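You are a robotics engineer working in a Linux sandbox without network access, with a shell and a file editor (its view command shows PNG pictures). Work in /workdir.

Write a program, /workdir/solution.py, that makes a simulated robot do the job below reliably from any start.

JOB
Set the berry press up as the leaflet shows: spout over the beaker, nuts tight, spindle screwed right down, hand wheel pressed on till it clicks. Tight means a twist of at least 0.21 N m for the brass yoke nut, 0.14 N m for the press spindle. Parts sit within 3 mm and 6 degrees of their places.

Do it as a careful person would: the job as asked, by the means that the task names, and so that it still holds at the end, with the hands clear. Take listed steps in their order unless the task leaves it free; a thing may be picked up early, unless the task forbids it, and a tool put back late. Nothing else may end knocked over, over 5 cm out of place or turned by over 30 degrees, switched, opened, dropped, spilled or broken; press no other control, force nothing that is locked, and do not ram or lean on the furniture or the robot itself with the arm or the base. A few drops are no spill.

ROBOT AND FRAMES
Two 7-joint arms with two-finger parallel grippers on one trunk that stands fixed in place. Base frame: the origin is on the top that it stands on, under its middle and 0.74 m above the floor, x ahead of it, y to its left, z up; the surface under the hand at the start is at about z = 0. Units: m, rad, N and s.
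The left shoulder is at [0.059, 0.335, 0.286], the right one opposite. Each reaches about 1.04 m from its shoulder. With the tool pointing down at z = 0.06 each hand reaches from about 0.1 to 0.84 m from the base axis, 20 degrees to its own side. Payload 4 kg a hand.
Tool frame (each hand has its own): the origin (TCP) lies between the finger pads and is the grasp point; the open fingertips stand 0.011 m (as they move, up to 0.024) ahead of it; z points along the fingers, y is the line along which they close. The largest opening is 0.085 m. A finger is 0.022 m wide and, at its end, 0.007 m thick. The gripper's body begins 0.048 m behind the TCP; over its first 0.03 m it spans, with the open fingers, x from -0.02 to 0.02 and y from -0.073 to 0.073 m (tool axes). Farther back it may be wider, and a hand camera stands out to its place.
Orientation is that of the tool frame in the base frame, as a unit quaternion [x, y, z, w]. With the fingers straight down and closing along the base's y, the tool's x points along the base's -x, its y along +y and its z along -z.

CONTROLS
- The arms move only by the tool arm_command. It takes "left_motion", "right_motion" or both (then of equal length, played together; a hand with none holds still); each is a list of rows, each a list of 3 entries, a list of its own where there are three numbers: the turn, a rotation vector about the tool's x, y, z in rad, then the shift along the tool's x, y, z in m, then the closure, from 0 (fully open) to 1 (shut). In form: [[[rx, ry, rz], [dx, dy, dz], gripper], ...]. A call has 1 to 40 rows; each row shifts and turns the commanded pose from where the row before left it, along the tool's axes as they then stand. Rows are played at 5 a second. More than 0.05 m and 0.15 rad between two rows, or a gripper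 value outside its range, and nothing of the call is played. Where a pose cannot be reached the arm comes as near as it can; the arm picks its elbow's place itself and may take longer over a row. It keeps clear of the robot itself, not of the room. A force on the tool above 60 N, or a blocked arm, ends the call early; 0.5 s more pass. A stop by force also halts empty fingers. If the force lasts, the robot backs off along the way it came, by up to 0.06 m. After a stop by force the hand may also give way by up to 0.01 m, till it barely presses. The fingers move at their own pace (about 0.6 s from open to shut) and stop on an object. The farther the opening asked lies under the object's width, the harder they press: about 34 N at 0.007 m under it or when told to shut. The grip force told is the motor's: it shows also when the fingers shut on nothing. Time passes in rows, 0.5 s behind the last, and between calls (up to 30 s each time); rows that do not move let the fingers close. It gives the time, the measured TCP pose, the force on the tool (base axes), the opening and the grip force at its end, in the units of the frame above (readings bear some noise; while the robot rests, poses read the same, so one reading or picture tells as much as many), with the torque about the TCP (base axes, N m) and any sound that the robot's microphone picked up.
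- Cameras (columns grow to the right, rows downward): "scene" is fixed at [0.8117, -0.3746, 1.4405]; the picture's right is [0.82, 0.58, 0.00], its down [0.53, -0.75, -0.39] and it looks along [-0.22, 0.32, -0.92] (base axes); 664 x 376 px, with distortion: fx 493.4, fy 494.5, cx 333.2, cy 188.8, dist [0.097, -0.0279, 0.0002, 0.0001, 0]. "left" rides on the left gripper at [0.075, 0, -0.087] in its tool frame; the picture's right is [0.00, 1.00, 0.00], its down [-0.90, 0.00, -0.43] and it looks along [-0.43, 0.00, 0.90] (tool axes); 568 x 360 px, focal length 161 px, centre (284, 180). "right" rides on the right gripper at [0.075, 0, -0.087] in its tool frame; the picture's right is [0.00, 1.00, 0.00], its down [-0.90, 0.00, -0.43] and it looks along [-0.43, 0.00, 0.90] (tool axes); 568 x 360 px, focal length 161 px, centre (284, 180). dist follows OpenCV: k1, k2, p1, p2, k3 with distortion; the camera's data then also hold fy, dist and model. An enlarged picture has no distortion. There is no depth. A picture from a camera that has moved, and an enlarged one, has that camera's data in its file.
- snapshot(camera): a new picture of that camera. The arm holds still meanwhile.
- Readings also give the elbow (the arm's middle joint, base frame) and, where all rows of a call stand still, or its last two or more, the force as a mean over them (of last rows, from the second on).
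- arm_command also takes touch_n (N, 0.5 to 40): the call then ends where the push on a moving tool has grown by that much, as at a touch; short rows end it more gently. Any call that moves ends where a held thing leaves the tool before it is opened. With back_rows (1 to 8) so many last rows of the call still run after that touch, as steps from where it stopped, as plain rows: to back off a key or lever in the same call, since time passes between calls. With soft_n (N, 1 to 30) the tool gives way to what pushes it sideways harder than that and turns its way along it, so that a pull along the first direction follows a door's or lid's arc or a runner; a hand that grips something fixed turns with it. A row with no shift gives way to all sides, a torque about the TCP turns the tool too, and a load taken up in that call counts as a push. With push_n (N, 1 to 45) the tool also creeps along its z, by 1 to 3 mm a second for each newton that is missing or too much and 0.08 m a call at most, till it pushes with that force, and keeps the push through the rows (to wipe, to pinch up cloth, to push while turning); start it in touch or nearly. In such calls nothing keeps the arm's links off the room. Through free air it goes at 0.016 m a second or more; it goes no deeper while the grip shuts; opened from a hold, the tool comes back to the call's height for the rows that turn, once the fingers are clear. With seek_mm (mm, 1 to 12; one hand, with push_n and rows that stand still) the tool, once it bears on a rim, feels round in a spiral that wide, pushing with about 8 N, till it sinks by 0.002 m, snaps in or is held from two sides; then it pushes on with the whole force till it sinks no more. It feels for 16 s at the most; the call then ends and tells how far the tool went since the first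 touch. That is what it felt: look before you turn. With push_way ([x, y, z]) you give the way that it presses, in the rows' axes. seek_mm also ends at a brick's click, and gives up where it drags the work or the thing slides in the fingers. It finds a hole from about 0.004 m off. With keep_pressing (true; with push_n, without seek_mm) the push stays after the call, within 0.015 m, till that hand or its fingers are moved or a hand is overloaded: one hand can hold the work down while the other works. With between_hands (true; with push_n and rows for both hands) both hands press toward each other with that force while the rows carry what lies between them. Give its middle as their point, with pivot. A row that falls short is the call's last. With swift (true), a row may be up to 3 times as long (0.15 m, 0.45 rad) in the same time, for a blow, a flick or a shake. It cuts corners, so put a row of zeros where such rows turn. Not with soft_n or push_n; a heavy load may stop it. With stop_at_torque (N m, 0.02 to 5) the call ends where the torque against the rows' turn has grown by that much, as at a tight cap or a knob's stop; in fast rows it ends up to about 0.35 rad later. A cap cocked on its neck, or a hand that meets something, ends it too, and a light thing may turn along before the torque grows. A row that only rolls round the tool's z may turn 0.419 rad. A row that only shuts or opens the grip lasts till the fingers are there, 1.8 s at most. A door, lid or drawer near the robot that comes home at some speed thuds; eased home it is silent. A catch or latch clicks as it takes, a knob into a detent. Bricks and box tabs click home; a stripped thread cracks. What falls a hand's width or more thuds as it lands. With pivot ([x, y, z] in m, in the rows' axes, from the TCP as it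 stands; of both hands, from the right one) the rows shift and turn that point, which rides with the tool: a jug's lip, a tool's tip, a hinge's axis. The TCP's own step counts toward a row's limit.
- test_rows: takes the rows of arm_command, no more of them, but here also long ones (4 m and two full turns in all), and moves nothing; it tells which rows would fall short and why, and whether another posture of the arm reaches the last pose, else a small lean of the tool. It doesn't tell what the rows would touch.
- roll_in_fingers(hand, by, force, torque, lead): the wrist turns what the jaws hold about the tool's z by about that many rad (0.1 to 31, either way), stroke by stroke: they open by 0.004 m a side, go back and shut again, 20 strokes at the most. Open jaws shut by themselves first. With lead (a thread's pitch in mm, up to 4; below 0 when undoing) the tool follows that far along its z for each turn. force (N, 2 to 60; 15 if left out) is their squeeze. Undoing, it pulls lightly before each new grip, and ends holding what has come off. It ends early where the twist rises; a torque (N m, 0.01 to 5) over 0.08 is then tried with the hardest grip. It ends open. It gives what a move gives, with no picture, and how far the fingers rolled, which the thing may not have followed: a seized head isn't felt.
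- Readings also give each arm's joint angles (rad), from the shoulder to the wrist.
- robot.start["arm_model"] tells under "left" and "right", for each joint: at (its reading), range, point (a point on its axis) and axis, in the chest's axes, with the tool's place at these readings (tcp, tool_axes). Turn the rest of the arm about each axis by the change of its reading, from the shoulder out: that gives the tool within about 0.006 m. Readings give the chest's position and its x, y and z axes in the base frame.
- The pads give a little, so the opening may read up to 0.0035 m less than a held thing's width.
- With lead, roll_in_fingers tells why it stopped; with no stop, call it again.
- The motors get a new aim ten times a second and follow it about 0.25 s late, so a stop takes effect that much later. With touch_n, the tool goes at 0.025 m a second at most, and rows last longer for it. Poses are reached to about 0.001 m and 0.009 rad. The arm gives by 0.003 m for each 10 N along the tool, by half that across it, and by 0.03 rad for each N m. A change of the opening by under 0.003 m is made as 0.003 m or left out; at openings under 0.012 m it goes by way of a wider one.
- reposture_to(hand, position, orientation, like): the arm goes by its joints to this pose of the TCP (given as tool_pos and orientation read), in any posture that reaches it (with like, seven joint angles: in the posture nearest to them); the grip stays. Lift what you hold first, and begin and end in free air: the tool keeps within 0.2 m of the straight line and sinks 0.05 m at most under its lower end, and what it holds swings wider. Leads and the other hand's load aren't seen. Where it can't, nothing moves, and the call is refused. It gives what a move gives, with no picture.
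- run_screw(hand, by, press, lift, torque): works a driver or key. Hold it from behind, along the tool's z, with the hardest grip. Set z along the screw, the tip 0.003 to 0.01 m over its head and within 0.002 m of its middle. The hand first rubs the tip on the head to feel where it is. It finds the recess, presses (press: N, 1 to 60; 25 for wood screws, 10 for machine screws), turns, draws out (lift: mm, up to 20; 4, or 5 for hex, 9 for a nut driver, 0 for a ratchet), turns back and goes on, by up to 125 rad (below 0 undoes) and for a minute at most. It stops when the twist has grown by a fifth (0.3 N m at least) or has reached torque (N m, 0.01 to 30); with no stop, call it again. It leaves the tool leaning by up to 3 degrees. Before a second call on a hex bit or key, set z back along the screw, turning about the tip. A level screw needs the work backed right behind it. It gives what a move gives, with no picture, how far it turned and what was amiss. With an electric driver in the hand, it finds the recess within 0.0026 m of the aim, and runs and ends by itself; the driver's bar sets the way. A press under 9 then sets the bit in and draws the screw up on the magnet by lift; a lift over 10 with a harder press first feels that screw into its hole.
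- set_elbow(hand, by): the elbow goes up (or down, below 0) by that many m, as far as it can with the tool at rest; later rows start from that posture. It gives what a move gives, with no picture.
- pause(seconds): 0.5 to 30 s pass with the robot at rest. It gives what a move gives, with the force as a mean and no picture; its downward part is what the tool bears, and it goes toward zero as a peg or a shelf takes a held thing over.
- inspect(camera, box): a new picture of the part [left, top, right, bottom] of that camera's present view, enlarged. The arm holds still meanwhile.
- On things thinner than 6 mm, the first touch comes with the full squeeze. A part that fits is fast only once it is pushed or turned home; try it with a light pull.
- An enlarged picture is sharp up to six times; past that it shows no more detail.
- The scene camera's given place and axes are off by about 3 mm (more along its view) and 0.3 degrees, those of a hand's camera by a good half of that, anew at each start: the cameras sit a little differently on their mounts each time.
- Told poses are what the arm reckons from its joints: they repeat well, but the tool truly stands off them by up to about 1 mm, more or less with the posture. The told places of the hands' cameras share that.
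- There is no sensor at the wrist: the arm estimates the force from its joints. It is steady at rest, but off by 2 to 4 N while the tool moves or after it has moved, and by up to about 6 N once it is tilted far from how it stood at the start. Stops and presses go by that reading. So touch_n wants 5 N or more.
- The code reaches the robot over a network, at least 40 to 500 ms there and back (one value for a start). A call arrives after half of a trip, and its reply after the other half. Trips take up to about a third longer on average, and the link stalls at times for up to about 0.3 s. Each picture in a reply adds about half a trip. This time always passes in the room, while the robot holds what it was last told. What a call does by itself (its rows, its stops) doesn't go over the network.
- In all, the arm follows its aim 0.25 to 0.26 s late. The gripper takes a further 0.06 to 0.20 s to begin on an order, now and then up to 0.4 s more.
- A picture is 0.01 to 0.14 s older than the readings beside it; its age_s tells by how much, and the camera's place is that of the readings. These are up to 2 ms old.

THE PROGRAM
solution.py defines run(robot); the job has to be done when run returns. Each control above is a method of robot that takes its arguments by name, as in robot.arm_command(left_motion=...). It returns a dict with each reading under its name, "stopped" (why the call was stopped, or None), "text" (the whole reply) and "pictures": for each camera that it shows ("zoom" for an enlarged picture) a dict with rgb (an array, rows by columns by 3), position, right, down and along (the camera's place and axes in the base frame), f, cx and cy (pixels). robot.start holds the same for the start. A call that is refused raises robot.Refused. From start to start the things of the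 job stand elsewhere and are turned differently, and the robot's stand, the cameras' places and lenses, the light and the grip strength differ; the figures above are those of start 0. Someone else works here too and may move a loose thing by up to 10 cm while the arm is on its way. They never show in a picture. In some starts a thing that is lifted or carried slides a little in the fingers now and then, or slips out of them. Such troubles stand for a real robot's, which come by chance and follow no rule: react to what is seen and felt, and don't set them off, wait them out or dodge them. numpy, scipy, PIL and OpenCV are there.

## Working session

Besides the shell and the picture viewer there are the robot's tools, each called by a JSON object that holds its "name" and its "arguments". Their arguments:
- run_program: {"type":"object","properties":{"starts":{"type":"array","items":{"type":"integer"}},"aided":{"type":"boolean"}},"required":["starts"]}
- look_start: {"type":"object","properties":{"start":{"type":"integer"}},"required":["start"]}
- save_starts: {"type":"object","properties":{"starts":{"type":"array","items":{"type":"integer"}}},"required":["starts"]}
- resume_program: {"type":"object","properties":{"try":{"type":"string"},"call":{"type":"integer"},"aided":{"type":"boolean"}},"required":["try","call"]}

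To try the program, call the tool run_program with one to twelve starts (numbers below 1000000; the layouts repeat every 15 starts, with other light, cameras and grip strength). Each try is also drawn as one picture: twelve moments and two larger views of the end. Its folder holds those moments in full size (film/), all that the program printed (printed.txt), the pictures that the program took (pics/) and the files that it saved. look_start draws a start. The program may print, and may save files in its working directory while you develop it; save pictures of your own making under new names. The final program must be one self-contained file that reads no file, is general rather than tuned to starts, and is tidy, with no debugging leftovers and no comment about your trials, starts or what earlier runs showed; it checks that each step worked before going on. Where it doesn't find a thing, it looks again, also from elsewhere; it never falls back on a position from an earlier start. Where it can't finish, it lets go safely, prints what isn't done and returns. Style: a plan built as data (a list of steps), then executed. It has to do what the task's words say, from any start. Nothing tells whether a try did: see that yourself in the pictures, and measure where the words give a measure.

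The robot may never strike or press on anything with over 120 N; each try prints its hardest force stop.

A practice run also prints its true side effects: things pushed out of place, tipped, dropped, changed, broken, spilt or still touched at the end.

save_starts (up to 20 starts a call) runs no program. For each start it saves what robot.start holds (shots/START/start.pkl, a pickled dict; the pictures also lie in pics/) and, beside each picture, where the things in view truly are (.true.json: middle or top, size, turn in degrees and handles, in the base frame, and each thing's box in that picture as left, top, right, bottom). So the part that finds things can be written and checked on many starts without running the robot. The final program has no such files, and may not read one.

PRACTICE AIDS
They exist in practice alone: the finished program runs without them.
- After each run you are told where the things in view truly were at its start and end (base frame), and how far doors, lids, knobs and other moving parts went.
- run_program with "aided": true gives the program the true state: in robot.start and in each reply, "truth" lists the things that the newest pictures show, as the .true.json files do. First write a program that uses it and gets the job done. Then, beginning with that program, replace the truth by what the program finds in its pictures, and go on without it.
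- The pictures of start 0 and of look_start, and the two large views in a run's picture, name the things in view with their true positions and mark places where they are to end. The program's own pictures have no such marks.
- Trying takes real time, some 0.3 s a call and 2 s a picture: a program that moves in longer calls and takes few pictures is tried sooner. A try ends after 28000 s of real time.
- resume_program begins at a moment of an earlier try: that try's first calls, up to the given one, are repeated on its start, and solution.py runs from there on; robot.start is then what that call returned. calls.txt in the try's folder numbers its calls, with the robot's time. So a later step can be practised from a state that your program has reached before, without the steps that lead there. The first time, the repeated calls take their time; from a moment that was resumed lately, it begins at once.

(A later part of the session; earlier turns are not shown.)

```bash
cd /workdir && cat src/c_parts.py
```

```text
# ---------------------------------------------------------------------------------------------
# The parts: their shapes, their looks and how they can be held
# ---------------------------------------------------------------------------------------------

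POST_X = 0.078
BEAKER_Y = -0.088
SPINDLE_BALANCE = 0.065
TILTS = np.radians([0, 3, -3, 10, -10, 20, -20, 30, -30, 38, -38, 45, -45, 52, -52])
ALL_ROUND = np.radians(np.arange(0, 360, 15))


def fingertip(opening):
    """How far the fingertips stand ahead of the TCP."""
    return np.sqrt(0.0571 ** 2 - (opening / 2 - 0.0054) ** 2) - 0.0324


@dataclass
class Grip:
    """The tool's pose in a part's frame, the width gripped, and the opening before and after."""
    pose: np.ndarray
    width: float
    gap: float
    cost: float = 0.0
    seats: bool = True


def pinches(height, width, gap, y=0.0, xs=(0,), yaws=(0,), tilts=TILTS, **more):
    """Grips from above, upright or tilted, whose pads come down to height."""
    return [Grip(at(yaw=yaw) @ at(x, y, height + 0.008 * np.cos(tilt) + 0.011 * abs(np.sin(tilt)), flip)
                 @ pitched(tilt) @ DOWN @ at(z=0.008 - fingertip(width)), width, gap, abs(tilt) + 15 * abs(x), **more)
            for tilt in tilts for x in xs for yaw in yaws for flip in ((0, np.pi) if y else (0,))]


def disc(radius, bore=0.0):
    points = grid(span(radius, 0.002), span(radius, 0.002))
    return points[(norm(points, axis=1) <= radius) & (norm(points, axis=1) >= bore)]


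def patch(x0, x1, y0, y1, mirrored=(1, 1)):
    points = grid(np.arange(x0, x1 + 1e-6, 0.002), np.arange(y0, y1 + 1e-6, 0.002))
    return np.vstack([points, points * mirrored])


@dataclass(eq=False)
class Kind:
    """A kind of thing.

    solids: signed distances that fill it. edges(eye): its edge points as they look from eye.
    looks: the colours that it shows from above, as (colours, height, points).
    turns: the yaws that leave it as it is. sure: the share of its edges that a picture has to bear out.
    side_edges, side_colours: how it looks if it has toppled, for the parts that can be picked up so.
    """
    name: str
    radius: float
    height: float
    solids: list
    edges: object = None
    looks: list = field(default_factory=list)
    turns: np.ndarray = field(default_factory=lambda: np.zeros(1))
    grips: list = field(default_factory=list)
    sure: float = 0.48
    side_edges: object = None
    side_colours: str = ""

    @property
    def round(self):
        return len(self.turns) > 4

    @property
    def toppled(self):
        """Its pose on its side, over the origin and with its top toward x."""
        return at(z=self.radius) @ pitched(np.pi / 2) @ at(z=-self.height / 2)

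    @property
    def side_looks(self):
        inner, outer = min(self.radius, self.height / 2), np.hypot(self.radius, self.height / 2)
        return [(self.side_colours, 1.5 * self.radius, disc(0.7 * inner)),
                (GROUND, 0.0, disc(outer + 0.018, outer + 0.008))]

    def place(self, pose):
        """The spot of the table under its middle, turned the way that its top points."""
        return at(*carry(pose, [[0, 0, self.height / 2]])[0, :2], 0, np.arctan2(pose[1, 2], pose[0, 2]))

    def distance(self, points):
        return np.min([solid(points) for solid in self.solids], axis=0)

    def sits(self, pose, seat):
        """Whether a pose is as good as the seat."""
        error = inverse(seat) @ pose
        turn = 0.0 if self.round else wrap(yaw_of(error) * len(self.turns)) / len(self.turns)
        return norm(error[:2, 3]) < 0.0025 and abs(error[2, 3]) < 0.003 and max(lean_of(error), abs(turn)) < 0.07

    @cached_property
    def balls(self):
        """Balls (x, y, z, radius) that fill it."""
        points = grid(span(self.radius, 0.003), span(self.radius, 0.003), np.arange(0.003, self.height, 0.003))
        depth = -self.distance(points)
        points, sizes, balls = points[depth > 0], np.maximum(depth[depth > 0], 0.003), []
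        while len(points):
            best = sizes.argmax()
            balls.append([*points[best], sizes[best]])
            apart = norm(points - points[best], axis=1) > sizes[best] + 0.009
            points, sizes = points[apart], sizes[apart]
        return np.array(balls)


@dataclass(eq=False)
class Thing:
    kind: Kind
    pose: np.ndarray
    fitted: bool = False
    examined: bool = False
    dropped: bool = False
    beneath: "Thing" = None
    missed_at: list = field(default_factory=list)

    def distance(self, points):
        return self.kind.distance((points - self.pose[:3, 3]) @ self.pose[:3, :3])

    def may_have_toppled(self):
        return self.dropped and self.kind.side_edges is not None

    def missed(self, words):
        """Note that it was sought here in vain; gives the trouble to raise."""
        self.missed_at.append(self.pose[:3, 3])
        return Lost(words)

    def doubts(self, pose):
        """How often it was sought in vain at about this pose."""
        return sum(norm(pose[:3, 3] - spot) < 0.015 for spot in self.missed_at)

    def depths(self, eye, rays):
        """How far each ray from eye goes till it meets the thing."""
        flat = rays.reshape(-1, 3)
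        far, going = np.zeros(len(flat)), np.arange(len(flat))
        while len(going):
            gaps = self.distance(eye + far[going, None] * flat[going])
            far[going] += gaps
            going = going[(gaps > 0.003) & (far[going] < 2.0)]
        return far.reshape(rays.shape[:-1])

    def points(self, edges=None):
        """Its edge points in the base frame, as they look from aslant above."""
        return carry(self.pose, (edges or self.kind.edges)(np.array([0.2, 0.0, 0.4]))[:, :3])


def base_edges(eye):
    sides = [stroke([s * x0, y0, 0.0135], [s * x1, y1, 0.0135], 10) for s in (1, -1)
             for x0, y0, x1, y1 in ((0.094, -0.044, 0.094, 0.05), (0.04, -0.048, 0.09, -0.048),
                                    (0.04, 0.054, 0.09, 0.054), (0.0353, -0.054, 0.0353, -0.12))]
    return np.vstack([*sides, stroke([-0.031, -0.124, 0.0135], [0.031, -0.124, 0.0135], 10)])


def skeleton_edges(eye):
    """The frame's edges that still show when the press is built up."""
    return np.vstack([base_edges(eye), *[flanks(eye, 0.007, 0.12, 0.195, 8, x) for x in (POST_X, -POST_X)]])


def ring_edges(eye):
    return np.vstack([ring(0.0279, 0.0224, y=BEAKER_Y), ring(0.0306, 0.0224, y=BEAKER_Y)])


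def pedestal_edges(eye):
    return np.vstack([ring(0.0456, 0.086), ring(0.0404, 0.086)])


def stud_edges(eye, x):
    return np.vstack([ring(0.003, 0.2315, x, count=16), flanks(eye, 0.004, 0.219, 0.229, 6, x)])


def post_edges(eye):
    return np.vstack([edges for x in (POST_X, -POST_X) for edges in (
        stud_edges(eye, x), ring(0.007, 0.2005, x, count=20), flanks(eye, 0.007, 0.17, 0.197, 6, x))])


def yoke_end_edges(side):
    """The edges that show where a stud stands out of the yoke."""
    x = side * POST_X
    sides = [stroke([x - side * 0.02, y, 0.216], [x + side * 0.014, y, 0.216], 6) for y in (-0.0148, 0.0148)]
    return lambda eye: np.vstack([stud_edges(eye, x), stud_edges(eye, x), *sides])


def spout_edges(eye):
    return np.vstack([stroke([x, -0.061, 0.0259], [x, -0.077, 0.0259], 10) for x in (-0.0105, -0.0084, 0.0084, 0.0105)])


def rim_edges(eye):
    return np.vstack([ring(0.0555, 0.031, arc=(-70, 250)), ring(0.0525, 0.031, arc=(-70, 250))])


def yoke_edges(eye):
    holes = [ring(0.0046, 0.016, x, count=14) for x in (POST_X, -POST_X)]
    return np.vstack([border(-0.0957, 0.0957, -0.0148, 0.0148, 0.016, 0.007), *holes, bush_edges(eye)])


def bush_edges(eye):
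    return np.vstack([ring(0.0145, 0.022, count=24), ring(0.0095, 0.022, count=24)])


def spindle_radius(stations):
    return np.select([stations < 0.028, stations < 0.078], [0.0055, 0.0068], 0.0133)


def spindle_edges(eye):
    circles = (0.0055, 0.003), (0.0055, 0.0277), (0.0138, 0.078), (0.0138, 0.0935), (0.0115, 0.096)
    return np.vstack([flanks(eye, 0.0055, 0.004, 0.026), flanks(eye, 0.0138, 0.079, 0.093, 7),
                      facing(eye, 0.003, 0.0, 5), *[facing(eye, radius, z, 7) for radius, z in circles]])


def spindle_outline(eye):
    return np.vstack([flanks(eye, 0.0055, 0.002, 0.027, 6), flanks(eye, 0.007, 0.031, 0.074), facing(eye, 0.0055, 0, 4),
                      flanks(eye, 0.0138, 0.08, 0.094, 5), facing(eye, 0.0138, 0.078, 7), facing(eye, 0.0125, 0.095, 7)])


def head_edges(eye):
    return np.vstack([ring(0.0115, 0.096, count=24), ring(0.0138, 0.0935, count=24),
                      flanks(eye, 0.0138, 0.079, 0.093, 5), facing(eye, 0.0138, 0.078, 8)])


def rim_of_basket(eye):
    return np.vstack([ring(0.0411, 0.075), ring(0.0372, 0.075)])


def knob_edges(eye):
    return np.vstack([ring(0.011, 0.026, count=20), ring(0.009, 0.028, count=20)])


def drum_edges(drums, bands, top, bottom):
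    """The edges, from any side, of drums (radius, z0, z1) with bands round the first and circles on both ends."""
    low, high = min(z0 for _, z0, _ in drums), max(z1 for _, _, z1 in drums)

    def edges(eye):
        circles = [(radius, high) for radius in top if eye[2] > high + 0.02]
        circles += [(radius, low) for radius in bottom if eye[2] < low - 0.02]
        arcs = [(drums[0][0], z) for z in (*drums[0][1:], *bands)] + [(radius, z0) for radius, z0, _ in drums[1:]]
        return np.vstack([flanks(eye, radius, z0 + 0.001, z1 - 0.001, 8) for radius, z0, z1 in drums]
                         + [facing(eye, *arc) for arc in arcs] + [ring(*circle, count=16) for circle in circles])
    return edges


def leaflet_point(x, share):
    """The point of the leaflet's sheet that lies a share of the way up."""
    return [x, -0.0965 + 0.15 * share, 0.265 * share]


def leaflet_row(colours, share, x0, x1):
    _, y, z = leaflet_point(0, share)
    return colours, z, patch(x0, x1, y - 0.004, y + 0.004)


def leaflet_edges(eye):
    uprights = [stroke(leaflet_point(x, 0.05), leaflet_point(x, 0.9), 20) for x in (-0.21, -0.1, 0, 0.1, 0.21)]
    levels = [stroke(leaflet_point(-0.2, up), leaflet_point(0.2, up), 24) for up in (0.015, 0.335, 0.62, 1)]
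    return np.vstack(uprights + levels)


def leaflet_wedge(p):
    return outside(abs(p[..., 0]) - 0.21, p[..., 2] - 0.265, 0.492 * p[..., 2] - 0.87 * (p[..., 1] + 0.0965)) - 0.004


INK = "red brown black brass wood"
GROUND = "table shade"

LEAFLET = Kind(
    "leaflet", 0.23, 0.265, [leaflet_wedge], leaflet_edges,
    [(GROUND, 0.0, patch(-0.2, 0.2, -0.125, -0.11)), (GROUND, 0.0, patch(0.225, 0.24, -0.09, -0.03, (-1, 1))),
     leaflet_row("pale", 0.04, -0.2, 0.1), leaflet_row("pale", 0.33, -0.2, 0.08), leaflet_row("pale", 0.6, -0.2, 0.2),
     leaflet_row("pale", 0.18, -0.13, -0.08), leaflet_row(INK, 0.21, 0.12, 0.18), leaflet_row(INK, 0.2, 0.03, 0.05)])

WALL = Kind("wall", 9.0, 9.0, [lambda p: -p[..., 1]], lambda eye: stroke([-0.5, 0, 0], [0.5, 0, 0], 100))

FRAME = Kind(
    "press frame", 0.13, 0.2315,
    [brick(-0.095, 0.095, -0.05, 0.055, 0, 0.015), brick(-0.036, 0.036, -0.125, 0, 0, 0.015),
     drum(0.031, 0, 0.0225, y=BEAKER_Y), drum(0.025, 0, 0.07), drum(0.046, 0.066, 0.086),
     *[drum(radius, 0, top, x) for x in (POST_X, -POST_X) for radius, top in ((0.007, 0.2005), (0.004, 0.2315))]],
    lambda eye: np.vstack([base_edges(eye), ring_edges(eye)[::2], pedestal_edges(eye)[::2]]),
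    [("red", 0.014, patch(0.05, 0.09, -0.044, 0.05, (-1, 1))), ("red", 0.014, patch(-0.03, 0.03, -0.12, -0.05)),
     (GROUND, 0.0, patch(0.046, 0.09, -0.12, -0.06, (-1, 1))),
     (GROUND, 0.0, patch(0.104, 0.116, -0.045, 0.05, (-1, 1)))])

HOLDER = Kind(
    "spindle holder", 0.057, 0.04, [brick(-0.04, 0.04, -0.04, 0.04, 0, 0.008), drum(0.016, 0, 0.04)],
    lambda eye: np.vstack([border(-0.0398, 0.0398, -0.0398, 0.0398, 0.008), ring(0.0158, 0.04, count=24),
                           ring(0.0074, 0.04, count=12)]),
    [("brown", 0.01, patch(-0.036, 0.036, 0.02, 0.036, (1, -1))),
     ("brown", 0.01, patch(0.02, 0.036, -0.036, 0.036, (-1, 1))),
     (GROUND, 0.0, np.vstack([patch(-0.04, 0.04, 0.046, 0.052, (1, -1)), patch(0.046, 0.052, -0.04, 0.04, (-1, 1))]))],
    np.radians([0, 90, 180, 270]))

BEAKER = Kind(
    "beaker", 0.025, 0.055, [drum(0.025, 0, 0.055)],
    lambda eye: np.vstack([ring(0.025, 0.055), ring(0.0217, 0.055), flanks(eye, 0.025, 0.005, 0.05)]),
    [("pale", 0.055, disc(0.0255, 0.021)), ("shade black", 0.055, disc(0.017)), (GROUND, 0.055, disc(0.04, 0.031))],
    ALL_ROUND, pinches(0.028, 0.0497, 0.072),
    side_edges=drum_edges([(0.025, 0.0, 0.055)], (0.043, 0.0479), (0.025, 0.0217), (0.025,)), side_colours="pale")

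PAN = Kind(
    "juice pan", 0.083, 0.031,
    [drum(0.0555, 0, 0.031, bore=0.052), drum(0.0555, 0, 0.011), brick(-0.011, 0.011, -0.08, -0.05, 0.004, 0.026)],
    lambda eye: np.vstack([rim_edges(eye), spout_edges(eye)]),
    [("pale", 0.02, disc(0.035)), ("pale", 0.025, disc(0.054, 0.04)), ("pale", 0.02, patch(-0.008, 0.008, -0.08, -0.06)),
     (GROUND, 0.0, disc(0.078, 0.066))],
    grips=pinches(0.013, 0.0037, 0.02, 0.0545)
    + pinches(0.013, 0.0037, 0.02, 0.0545, yaws=np.radians([-120, -60, 60, 120]), seats=False))

BASKET = Kind(
    "basket", 0.042, 0.075, [drum(0.042, 0, 0.075, bore=0.037), drum(0.04, 0, 0.05)],
    lambda eye: np.vstack([rim_of_basket(eye), flanks(eye, 0.0413, 0.005, 0.07)]),
    [("red", 0.052, disc(0.022)), ("wood table brown", 0.075, disc(0.042, 0.036)), ("brown wood", 0.06, disc(0.04, 0.03)),
     (GROUND, 0.0, disc(0.07, 0.056))],
    ALL_ROUND, pinches(0.055, 0.006, 0.022, 0.0392, tilts=TILTS[:11]), 0.42,
    drum_edges([(0.0415, 0.0, 0.075)], (0.008, 0.0162, 0.0591, 0.0674), (0.0411, 0.0372), (0.0411, 0.036)), "wood brown")

PLATE = Kind(
    "press plate", 0.036, 0.028, [drum(0.036, 0, 0.012), drum(0.011, 0, 0.028)],
    lambda eye: np.vstack([ring(0.036, 0.012), knob_edges(eye)]),
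    [("wood", 0.012, disc(0.033, 0.022)), ("wood", 0.016, disc(0.02)), (GROUND, 0.0, disc(0.052, 0.042))],
    ALL_ROUND, pinches(0.014, 0.0221, 0.036))

BLOCK = Kind(
    "pressure block", 0.019, 0.0304, [drum(0.019, 0, 0.0304)],
    lambda eye: np.vstack([ring(0.0181, 0.03, count=36), ring(0.01, 0.0303, count=24),
                           flanks(eye, 0.019, 0.003, 0.027, 6), facing(eye, 0.019, 0.0, 8)]),
    [("brown", 0.026, disc(0.019, 0.012)), ("pale", 0.03, disc(0.008)), (GROUND, 0.0, disc(0.04, 0.03))],
    ALL_ROUND, pinches(0.015, 0.0375, 0.056),
    side_edges=drum_edges([(0.019, 0.0, 0.03)], (0.018,), (0.0181, 0.01), (0.019, 0.0115)), side_colours="brown")

YOKE = Kind(
    "yoke", 0.097, 0.022, [brick(-0.096, 0.096, -0.015, 0.015, 0, 0.016), drum(0.0145, 0, 0.022)], yoke_edges,
    [("red", 0.016, patch(0.02, 0.092, -0.01, 0.01)), ("red", 0.016, patch(-0.092, -0.02, -0.01, 0.01)),
     ("brass", 0.022, disc(0.014, 0.008)), (GROUND, 0.0, patch(-0.09, 0.09, 0.024, 0.032, (1, -1)))],
    np.radians([0, 180]),
    pinches(0.003, 0.0299, 0.05) + pinches(0.003, 0.0299, 0.05, xs=(-0.06, -0.035, 0.035, 0.06), seats=False), 0.55)

NUT = Kind(
    "nut", 0.0145, 0.017, [drum(0.0145, 0, 0.017)],
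    lambda eye: np.vstack([ring(0.0145, 0.017, count=36), ring(0.0044, 0.017, count=16),
                           flanks(eye, 0.0145, 0.007, 0.015, 3), facing(eye, 0.0145, 0.0051, 12)]),
    [("brass", 0.014, disc(0.013, 0.006)), (GROUND, 0.0, disc(0.03, 0.022))],
    ALL_ROUND, pinches(0.004, 0.0293, 0.048),
    side_edges=drum_edges([(0.0145, 0.0051, 0.017), (0.009, 0.0, 0.005)], (), (0.0145, 0.0044), (0.009, 0.0044)),
    side_colours="brass")

WHEEL = Kind(
    "hand wheel", 0.047, 0.027, [drum(0.047, 0, 0.01), drum(0.021, 0, 0.027)],
    lambda eye: np.vstack([ring(0.047, 0.0093), ring(0.04, 0.01), ring(0.021, 0.024, count=24),
                           ring(0.018, 0.027, count=24)]),
    [("black", 0.01, disc(0.047, 0.04)), ("black", 0.024, disc(0.02)), ("shade table", 0.005, disc(0.038, 0.026)),
     (GROUND, 0.0, disc(0.064, 0.054))],
    ALL_ROUND, pinches(0.012, 0.0416, 0.06))

HEAD_GRIPS = [Grip(at(z=0.086) @ pitched(angle) @ DOWN @ at(x=0.004, z=0.007 - fingertip(0.0276)), 0.0276, 0.044,
                   abs(angle - np.pi / 4)) for angle in np.radians([45, 35, 55, 25, 65])]
SHAFT_GRIPS = [Grip(at(z=station) @ pitched(np.pi / 2) @ grip.pose, grip.width, grip.gap, grip.cost, seats=False)
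               for station in (0.06, 0.045, 0.03) for grip in pinches(-0.004, 0.0131, 0.028, yaws=(0, np.pi))]
SPINDLE = Kind(
    "spindle", 0.014, 0.096, [drum(0.007, 0, 0.08), drum(0.014, 0.078, 0.096)], spindle_edges,
    [("pale", 0.012, patch(0.004, 0.076, -0.004, 0.004)), ("pale", 0.016, patch(0.08, 0.094, -0.011, 0.011)),
     ("table shade brown", 0.004, patch(0.0, 0.07, 0.013, 0.019)),
     ("table shade brown", 0.004, patch(0.0, 0.07, -0.019, -0.013)),
     ("table shade brown", 0.004, np.vstack([patch(-0.016, -0.008, -0.01, 0.01), patch(0.106, 0.114, -0.01, 0.01)]))],
    ALL_ROUND, HEAD_GRIPS + SHAFT_GRIPS, 0.42)
LYING = at(z=0.0062) @ pitched(np.radians(84.5)) @ at(yaw=np.pi)

UNSEEN_FRAME = Kind("press frame", 0.14, 0.232, [drum(0.14, 0, 0.232)])
ROBOT_FEET = Kind("robot", 0.4, 2.0, [drum(0.06, 0, 0.12), drum(0.045, 0, 2.0),
                                      drum(0.05, 0, 0.33, 0.06, 0.33), drum(0.05, 0, 0.33, 0.06, -0.33)])
```

```bash
cd /workdir && cat src/a_geometry.py src/b_vision.py
```

```text
"""Set up the berry press as its leaflet shows.

PLAN, at the end of the file, lists the steps; run() carries them out. The parts are found by
their colours in a survey of the table, measured by their edges from close by, measured again in
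the fingers, set down by touch and looked at once more before the next step begins.

A pose is a 4 x 4 matrix in the base frame. A part's origin is the foot of its axis, with z up.
"""
import itertools
from contextlib import suppress
from dataclasses import dataclass, field, replace
from functools import cached_property

import cv2
import numpy as np
from scipy.ndimage import gaussian_filter1d
from scipy.spatial.transform import Rotation

UP = np.array([0.0, 0.0, 1.0])


class Trouble(Exception):
    """A step did not go as it should."""


class NoRoute(Trouble):
    """An arm cannot get to where it is wanted; it has not moved."""


class Lost(Trouble):
    """A thing is not where it was, so the table has to be looked over again."""


# ---------------------------------------------------------------------------------------------
# Geometry
# ---------------------------------------------------------------------------------------------

def rigid(six):
    """Pose(s) from a shift and a rotation vector."""
    six = np.asarray(six, float)
    flat = six.reshape(-1, 6)
    poses = np.tile(np.eye(4), (len(flat), 1, 1))
    poses[:, :3, :3] = Rotation.from_rotvec(flat[:, 3:]).as_matrix()
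    poses[:, :3, 3] = flat[:, :3]
    return poses.reshape(six.shape[:-1] + (4, 4))


def at(x=0.0, y=0.0, z=0.0, yaw=0.0):
    return rigid([x, y, z, 0, 0, yaw])


def frame_from(x_axis, y_axis, z_axis, origin):
    return np.vstack([np.column_stack([x_axis, y_axis, z_axis, origin]), [0, 0, 0, 1]])


def pitched(angle):
    return rigid([0, 0, 0, 0, angle, 0])


DOWN = np.diag([1.0, -1.0, -1.0, 1.0])
inverse = np.linalg.inv
norm = np.linalg.norm


def carry(pose, points):
    """Points given in the frame(s) of pose, in the outer frame."""
    return np.asarray(points, float) @ np.swapaxes(pose[..., :3, :3], -1, -2) + pose[..., None, :3, 3]


def raised(pose, height):
    return at(z=height) @ pose


def level(pose, height):
    """The pose, brought up or down to a height."""
    return raised(pose, height - pose[2, 3])


def turn_of(pose):
    return Rotation.from_matrix(pose[..., :3, :3]).as_rotvec()


def yaw_of(pose):
    return np.arctan2(pose[..., 1, 0], pose[..., 0, 0])


def lean_of(pose):
    """Angle between the pose's z and the upright."""
    return float(np.arccos(np.clip(pose[2, 2], -1, 1)))


def wrap(angle):
    return (angle + np.pi) % (2 * np.pi) - np.pi


def span(half, step):
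    count = int(round(half / step))
    return np.arange(-count, count + 1) * step


def grid(*axes):
    return np.stack(np.meshgrid(*axes, indexing="ij"), -1).reshape(-1, len(axes)).astype(float)


def lattice(**ranges):
    """Shifts and turns, as rows of six, from the values that some of x, y, z, rx, ry and rz are to take."""
    return grid(*[ranges.get(name, [0]) for name in ("x", "y", "z", "rx", "ry", "rz")])


def outside(*gaps):
    """Signed distance to a solid, from the signed gaps to its faces."""
    gaps = np.array(gaps)
    return norm(np.maximum(gaps, 0), axis=0) + np.minimum(gaps.max(0), 0)


def drum(radius, z0, z1, x=0.0, y=0.0, bore=-1.0):
    """Signed distance to a cylinder, or a tube, along z."""
    def distance(p):
        r = np.hypot(p[..., 0] - x, p[..., 1] - y)
        return outside(np.maximum(r - radius, bore - r), np.maximum(z0 - p[..., 2], p[..., 2] - z1))
    return distance


def brick(x0, x1, y0, y1, z0, z1):
    """Signed distance to a box."""
    def distance(p):
        return outside(*np.moveaxis(np.maximum([x0, y0, z0] - p, p - [x1, y1, z1]), -1, 0))
    return distance


def rod(start, end, radius):
    """Signed distance to a rod with round ends."""
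    def distance(p):
        share = np.clip((p - start) @ (end - start) / (norm(end - start) ** 2 + 1e-12), 0, 1)
        return norm(p - start - share[..., None] * (end - start), axis=-1) - radius
    return distance


# ---------------------------------------------------------------------------------------------
# Pictures, and fitting a part's edges to them
# ---------------------------------------------------------------------------------------------

def ring(radius, z, x=0.0, y=0.0, count=48, arc=(0, 360)):
    """Edge points (place and direction) on a level circle."""
    a = np.radians(arc[0] + (arc[1] - arc[0]) * (np.arange(count) + 0.5) / count)
    return np.c_[x + radius * np.cos(a), y + radius * np.sin(a), z + 0 * a, -np.sin(a), np.cos(a), 0 * a]


def stroke(start, end, count=12):
    """Edge points on a straight line."""
    way = np.subtract(end, start)
    return np.c_[np.linspace(start, end, count), np.tile(way / norm(way), (count, 1))]


def border(x0, x1, y0, y1, z, step=0.005):
    """Edge points on a level rectangle."""
    corners = np.array([[x0, y0, z], [x1, y0, z], [x1, y1, z], [x0, y1, z], [x0, y0, z]])
    return np.vstack([stroke(a, b, int(norm(b - a) / step) + 3)[1:-1] for a, b in zip(corners, corners[1:])])


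def facing(eye, radius, z, count=12):
    """Edge points on that arc of a level circle about z which faces eye."""
    middle = np.degrees(np.arctan2(eye[1], eye[0]))
    half = 0.85 * np.degrees(np.arccos(min(1.0, radius / np.hypot(eye[0], eye[1]))))
    return ring(radius, z, count=count if half > 35 else 0, arc=(middle - half, middle + half))


def flanks(eye, radius, z0, z1, count=10, x=0.0):
    """Edge points on the outline of a cylinder along z, as it looks from eye."""
    off = np.arccos(min(1.0, radius / np.hypot(eye[0] - x, eye[1])))
    sides = np.arctan2(eye[1], eye[0] - x) + np.array([-off, off])
    return np.vstack([stroke([x + radius * np.cos(a), radius * np.sin(a), z0],
                             [x + radius * np.cos(a), radius * np.sin(a), z1], count if off > 0.6 else 0)
                      for a in sides])


def along(grain, ways):
    """How well a picture's grain runs along some unit directions (-1 to 1)."""
    return grain[..., 0] * (ways[..., 0] ** 2 - ways[..., 1] ** 2) + grain[..., 1] * 2 * ways[..., 0] * ways[..., 1]


class View:
    """A picture, with the pose of its camera (x right, y down, z ahead)."""

    def __init__(self, picture, camera=None, tool=None, opening=0.0, screens=()):
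        self.rgb = np.asarray(picture["rgb"])
        self.focal = np.array([picture["f"], picture.get("fy", picture["f"])])
        self.centre = np.array([picture["cx"], picture["cy"]]) - 0.5
        self.bend = picture.get("dist", (0.0, 0.0))[:2]
        self.size = np.array(self.rgb.shape[1::-1])
        if camera is None:
            camera = frame_from(*[picture[k] for k in ("right", "down", "along", "position")])
        self.camera, self.tool, self.opening = camera, tool, opening
        self.screen(screens)

    @cached_property
    def tones(self):
        return np.sqrt(self.rgb.astype(np.float32))

    @cached_property
    def blueness(self):
        logs = np.log(cv2.GaussianBlur(self.rgb.astype(np.float32), (0, 0), 1.0) + 12)
        return logs[..., 2] - logs[..., 0]

    @cached_property
    def grain(self):
        """At each pixel, the direction of the edge there, as the cosine and sine of twice its angle."""
        smooth = cv2.GaussianBlur(self.tones, (0, 0), 1.0)
        gx, gy = (cv2.Sobel(smooth, cv2.CV_32F, *order, scale=1 / 8) for order in ((1, 0), (0, 1)))
        power = (gx ** 2 + gy ** 2).sum(2) + 0.12 ** 2
        return np.dstack([(gy ** 2 - gx ** 2).sum(2), -2 * (gx * gy).sum(2)]) / power[..., None]

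    def pixels(self, points):
        """Pixels of points given in the camera's frame."""
        plane = points[..., :2] / np.maximum(points[..., 2:], 1e-3)
        if self.bend[0]:
            r2 = np.minimum((plane ** 2).sum(-1, keepdims=True), 1.5)
            plane = plane * (1 + self.bend[0] * r2 + self.bend[1] * r2 ** 2)
        return self.centre + self.focal * plane

    @cached_property
    def rays(self):
        """Unit rays (camera's frame) through the middles of squares of 4 x 4 pixels."""
        spots = np.dstack(np.meshgrid(*[np.arange(1.5, size, 4) for size in self.size]))
        plane = (spots - self.centre) / self.focal
        plane /= 1 + self.bend[0] * (plane ** 2).sum(2, keepdims=True)
        rays = np.dstack([plane, np.ones(plane.shape[:2])])
        return rays / norm(rays, axis=2, keepdims=True)

    def screen(self, things):
        """Take note of things that stand in the way of the view."""
        rays = self.rays @ self.camera[:3, :3].T
        eye = self.camera[:3, 3]
        depths = [thing.depths(eye, rays) for thing in things if thing.distance(eye) > 0.01]
        self.depths = np.min(depths, axis=0) if depths else None

    def unscreened(self, points):
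        """Which points (camera's frame) are in the picture and not behind a thing."""
        spots = self.pixels(points)
        seen = ((spots > 2) & (spots < self.size - 3)).all(-1)
        if self.depths is not None:
            columns, rows = np.moveaxis(np.clip(spots, 0, self.size - 1).astype(int) // 4, -1, 0)
            seen &= self.depths[rows, columns] > norm(points, axis=-1) - 0.006
        return seen

    def shows(self, points):
        """Which points (camera's frame) are in the picture and neither behind a thing nor behind the hand."""
        seen = self.unscreened(points)
        if self.tool is not None:
            mount = inverse(self.tool) @ self.camera
            eye, rays = mount[:3, 3], points @ mount[:3, :3].T + 1e-9
            for low, high in hand_boxes(self.opening):
                first, last = (low - eye) / rays, (high - eye) / rays
                enter, leave = np.minimum(first, last).max(-1), np.maximum(first, last).min(-1)
                seen &= (enter > leave) | (enter > 1) | (leave < 0)
        return seen

    def sample(self, image, spots):
        """Values of an image at rows and columns of pixels; nothing beyond its border."""
        spots = np.clip(spots, -9, 9999).astype(np.float32)
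        return cv2.remap(image, spots[..., 0], spots[..., 1], cv2.INTER_LINEAR)

    def outline(self, relative, edges):
        """Pixels and unit directions of edge points, for pose(s) relative to the camera."""
        spots = self.pixels(carry(relative, edges[:, :3]))
        ways = self.pixels(carry(relative, edges[:, :3] + 1e-3 * edges[:, 3:])) - spots
        return spots, ways / (norm(ways, axis=-1, keepdims=True) + 1e-9)

    def agreement(self, relative, edges, blur):
        """For each of many poses, how well the picture's edges run along the model's (-1 to 1)."""
        depth = carry(relative[len(relative) // 2], edges[:, :3])[:, 2].mean()
        grain = cv2.GaussianBlur(self.grain, (0, 0), max(0.8, blur * self.focal[0] / depth))
        scores = []
        for chunk in np.array_split(relative, len(relative) // 2000 + 1):
            spots, ways = self.outline(chunk, edges)
            scores.append(along(self.sample(grain, spots), ways).mean(1))
        return np.concatenate(scores)

    def find_edges(self, relative, edges, reach):
        """The picture's edge near each model point: pixel, normal, metres a pixel, found or not."""
        spots, ways = self.outline(relative, edges)
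        normals = ways[:, ::-1] * [1, -1]
        scale = carry(relative, edges[:, :3])[:, 2] / self.focal[0]
        wide = np.maximum(reach / scale, 1.5)
        steps = span(wide.max() + 3, 0.5)
        lines = spots[:, None] + steps[:, None] * normals[:, None]
        profile = sum(self.sample(self.tones, lines + side * ways[:, None]) for side in (-1.5, 0, 1.5))
        slope = norm(gaussian_filter1d(profile, 1.6, axis=1, order=1), axis=2)
        before, here, after = slope[:, :-2], slope[:, 1:-1], slope[:, 2:]
        away = steps[1:-1] / wide[:, None]
        peak = (here >= before) & (here > after) & (here > 0.12) & (abs(away) < 1)
        best = (peak * np.sqrt(here) * (1 - 0.6 * away ** 2)).argmax(1)
        pick = np.arange(len(spots)), best
        fine = 0.25 * (before[pick] - after[pick]) / (before[pick] - 2 * here[pick] + after[pick] - 1e-9)
        spots = spots + (steps[1:-1][best] + np.clip(fine, -0.5, 0.5))[:, None] * normals
        grain = sum(self.sample(self.grain, (spots + side * ways)[None])[0] for side in (-2, 0, 2))
        return spots, normals, scale, peak[pick] & (along(grain, ways) > 0.7 * norm(grain, axis=1) + 0.1)


def visible_edges(view, relative, model):
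    edges = model(inverse(relative)[:3, 3])
    return edges[view.shows(carry(relative, edges[:, :3]))]


def best_trial(views, model, pose, trials, blur):
    """Of some trial poses about a pose, the one that the views agree with best, and their agreement summed."""
    scores = np.zeros(len(trials))
    for view in views:
        edges = visible_edges(view, inverse(view.camera) @ pose, model)
        if len(edges):
            scores += view.agreement(inverse(view.camera) @ trials, edges[::len(edges) // 60 + 1], blur)
    return trials[scores.argmax()], max(scores.max(), 0.0)


def fit_edges(views, model, relatives, leeway, trials=None, reach=0.0012):
    """Fit the edges of a model to some views.

    relatives(x) gives the model's pose in each view's camera for the unknowns x, which are expected
    to lie within leeway of zero. The fit begins at the best few of the trials. Returns x and the share
    of the model's visible edges that the pictures bear out.
    """
    trials = np.zeros((1, 6)) if trials is None else trials
    scores = np.zeros(len(trials))
    for view, first, many in zip(views, relatives(np.zeros(6)), relatives(trials)):
        edges = visible_edges(view, first, model)
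        if len(edges) and len(trials) > 1:
            scores += view.agreement(many, edges[::len(edges) // 120 + 1], reach / 2)
    fits = []
    while len(fits) < 4 and scores.max() > -np.inf and not any(support > 0.8 for _, support in fits):
        start = trials[scores.argmax()]
        fits.append(settle(views, model, relatives, np.asarray(leeway, float), start.copy(), reach))
        scores[norm((trials - start) * [1, 1, 1, 0.06, 0.06, 0.06], axis=1) < 2 * reach] = -np.inf
    return fits[int(np.argmax([support - 0.02 * rank for rank, (_, support) in enumerate(fits)]))]


def settle(views, model, relatives, leeway, x, reach):
    """Draw the model's edges, from x on, to the nearest edges of the pictures."""
    free = np.flatnonzero(leeway)
    nudges = np.vstack([np.zeros(len(x)), 1e-5 * np.eye(len(x))[free]])
    support = 0.0
    for width in reach * np.array([1.3, 1.0, 0.7, 0.5, 0.4]):
        sets = [visible_edges(view, relative, model) for view, relative in zip(views, relatives(x))]
        if min(len(edges) for edges in sets) < 10:
            return x, 0.0
        found = [view.find_edges(relative, edges, width)
                 for view, relative, edges in zip(views, relatives(x), sets)]
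        for _ in range(4):
            rows, weights, good = [], [], []
            for view, many, edges, (spots, normals, scale, real) in zip(
                    views, relatives(x + nudges), sets, found):
                gaps = ((view.pixels(carry(many, edges[:, :3])) - spots) * normals).sum(-1) * scale
                slack = np.maximum(width / 3, 0.5 * scale)
                rows.append(gaps.T)
                weights.append(real / (1 + (gaps[0] / slack) ** 2) * 12 / len(edges) / 1.5e-4 ** 2)
                good.append(real & (abs(gaps[0]) < np.maximum(3e-4, 0.8 * scale)))
            rows, weights = np.vstack(rows), np.concatenate(weights)
            slopes = (rows[:, 1:] - rows[:, :1]) / 1e-5
            stiff = leeway[free] ** -2
            x[free] -= np.linalg.solve(slopes.T * weights @ slopes + np.diag(stiff),
                                       slopes.T * weights @ rows[:, 0] + stiff * x[free])
            support = float(np.concatenate(good).mean())
    return x, support


def fit_pose(views, model, guess, leeway, trials=None, axes=None, reach=0.0012):
    """The pose near guess that the views bear out best; the unknowns are shifts and turns in axes."""
    axes = guess if axes is None else axes
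    rest = inverse(axes) @ guess
    leads = [inverse(view.camera) @ axes for view in views]
    x, support = fit_edges(views, model, lambda x: [lead @ rigid(x) @ rest for lead in leads],
                           leeway, trials, reach)
    return axes @ rigid(x) @ rest, support
```

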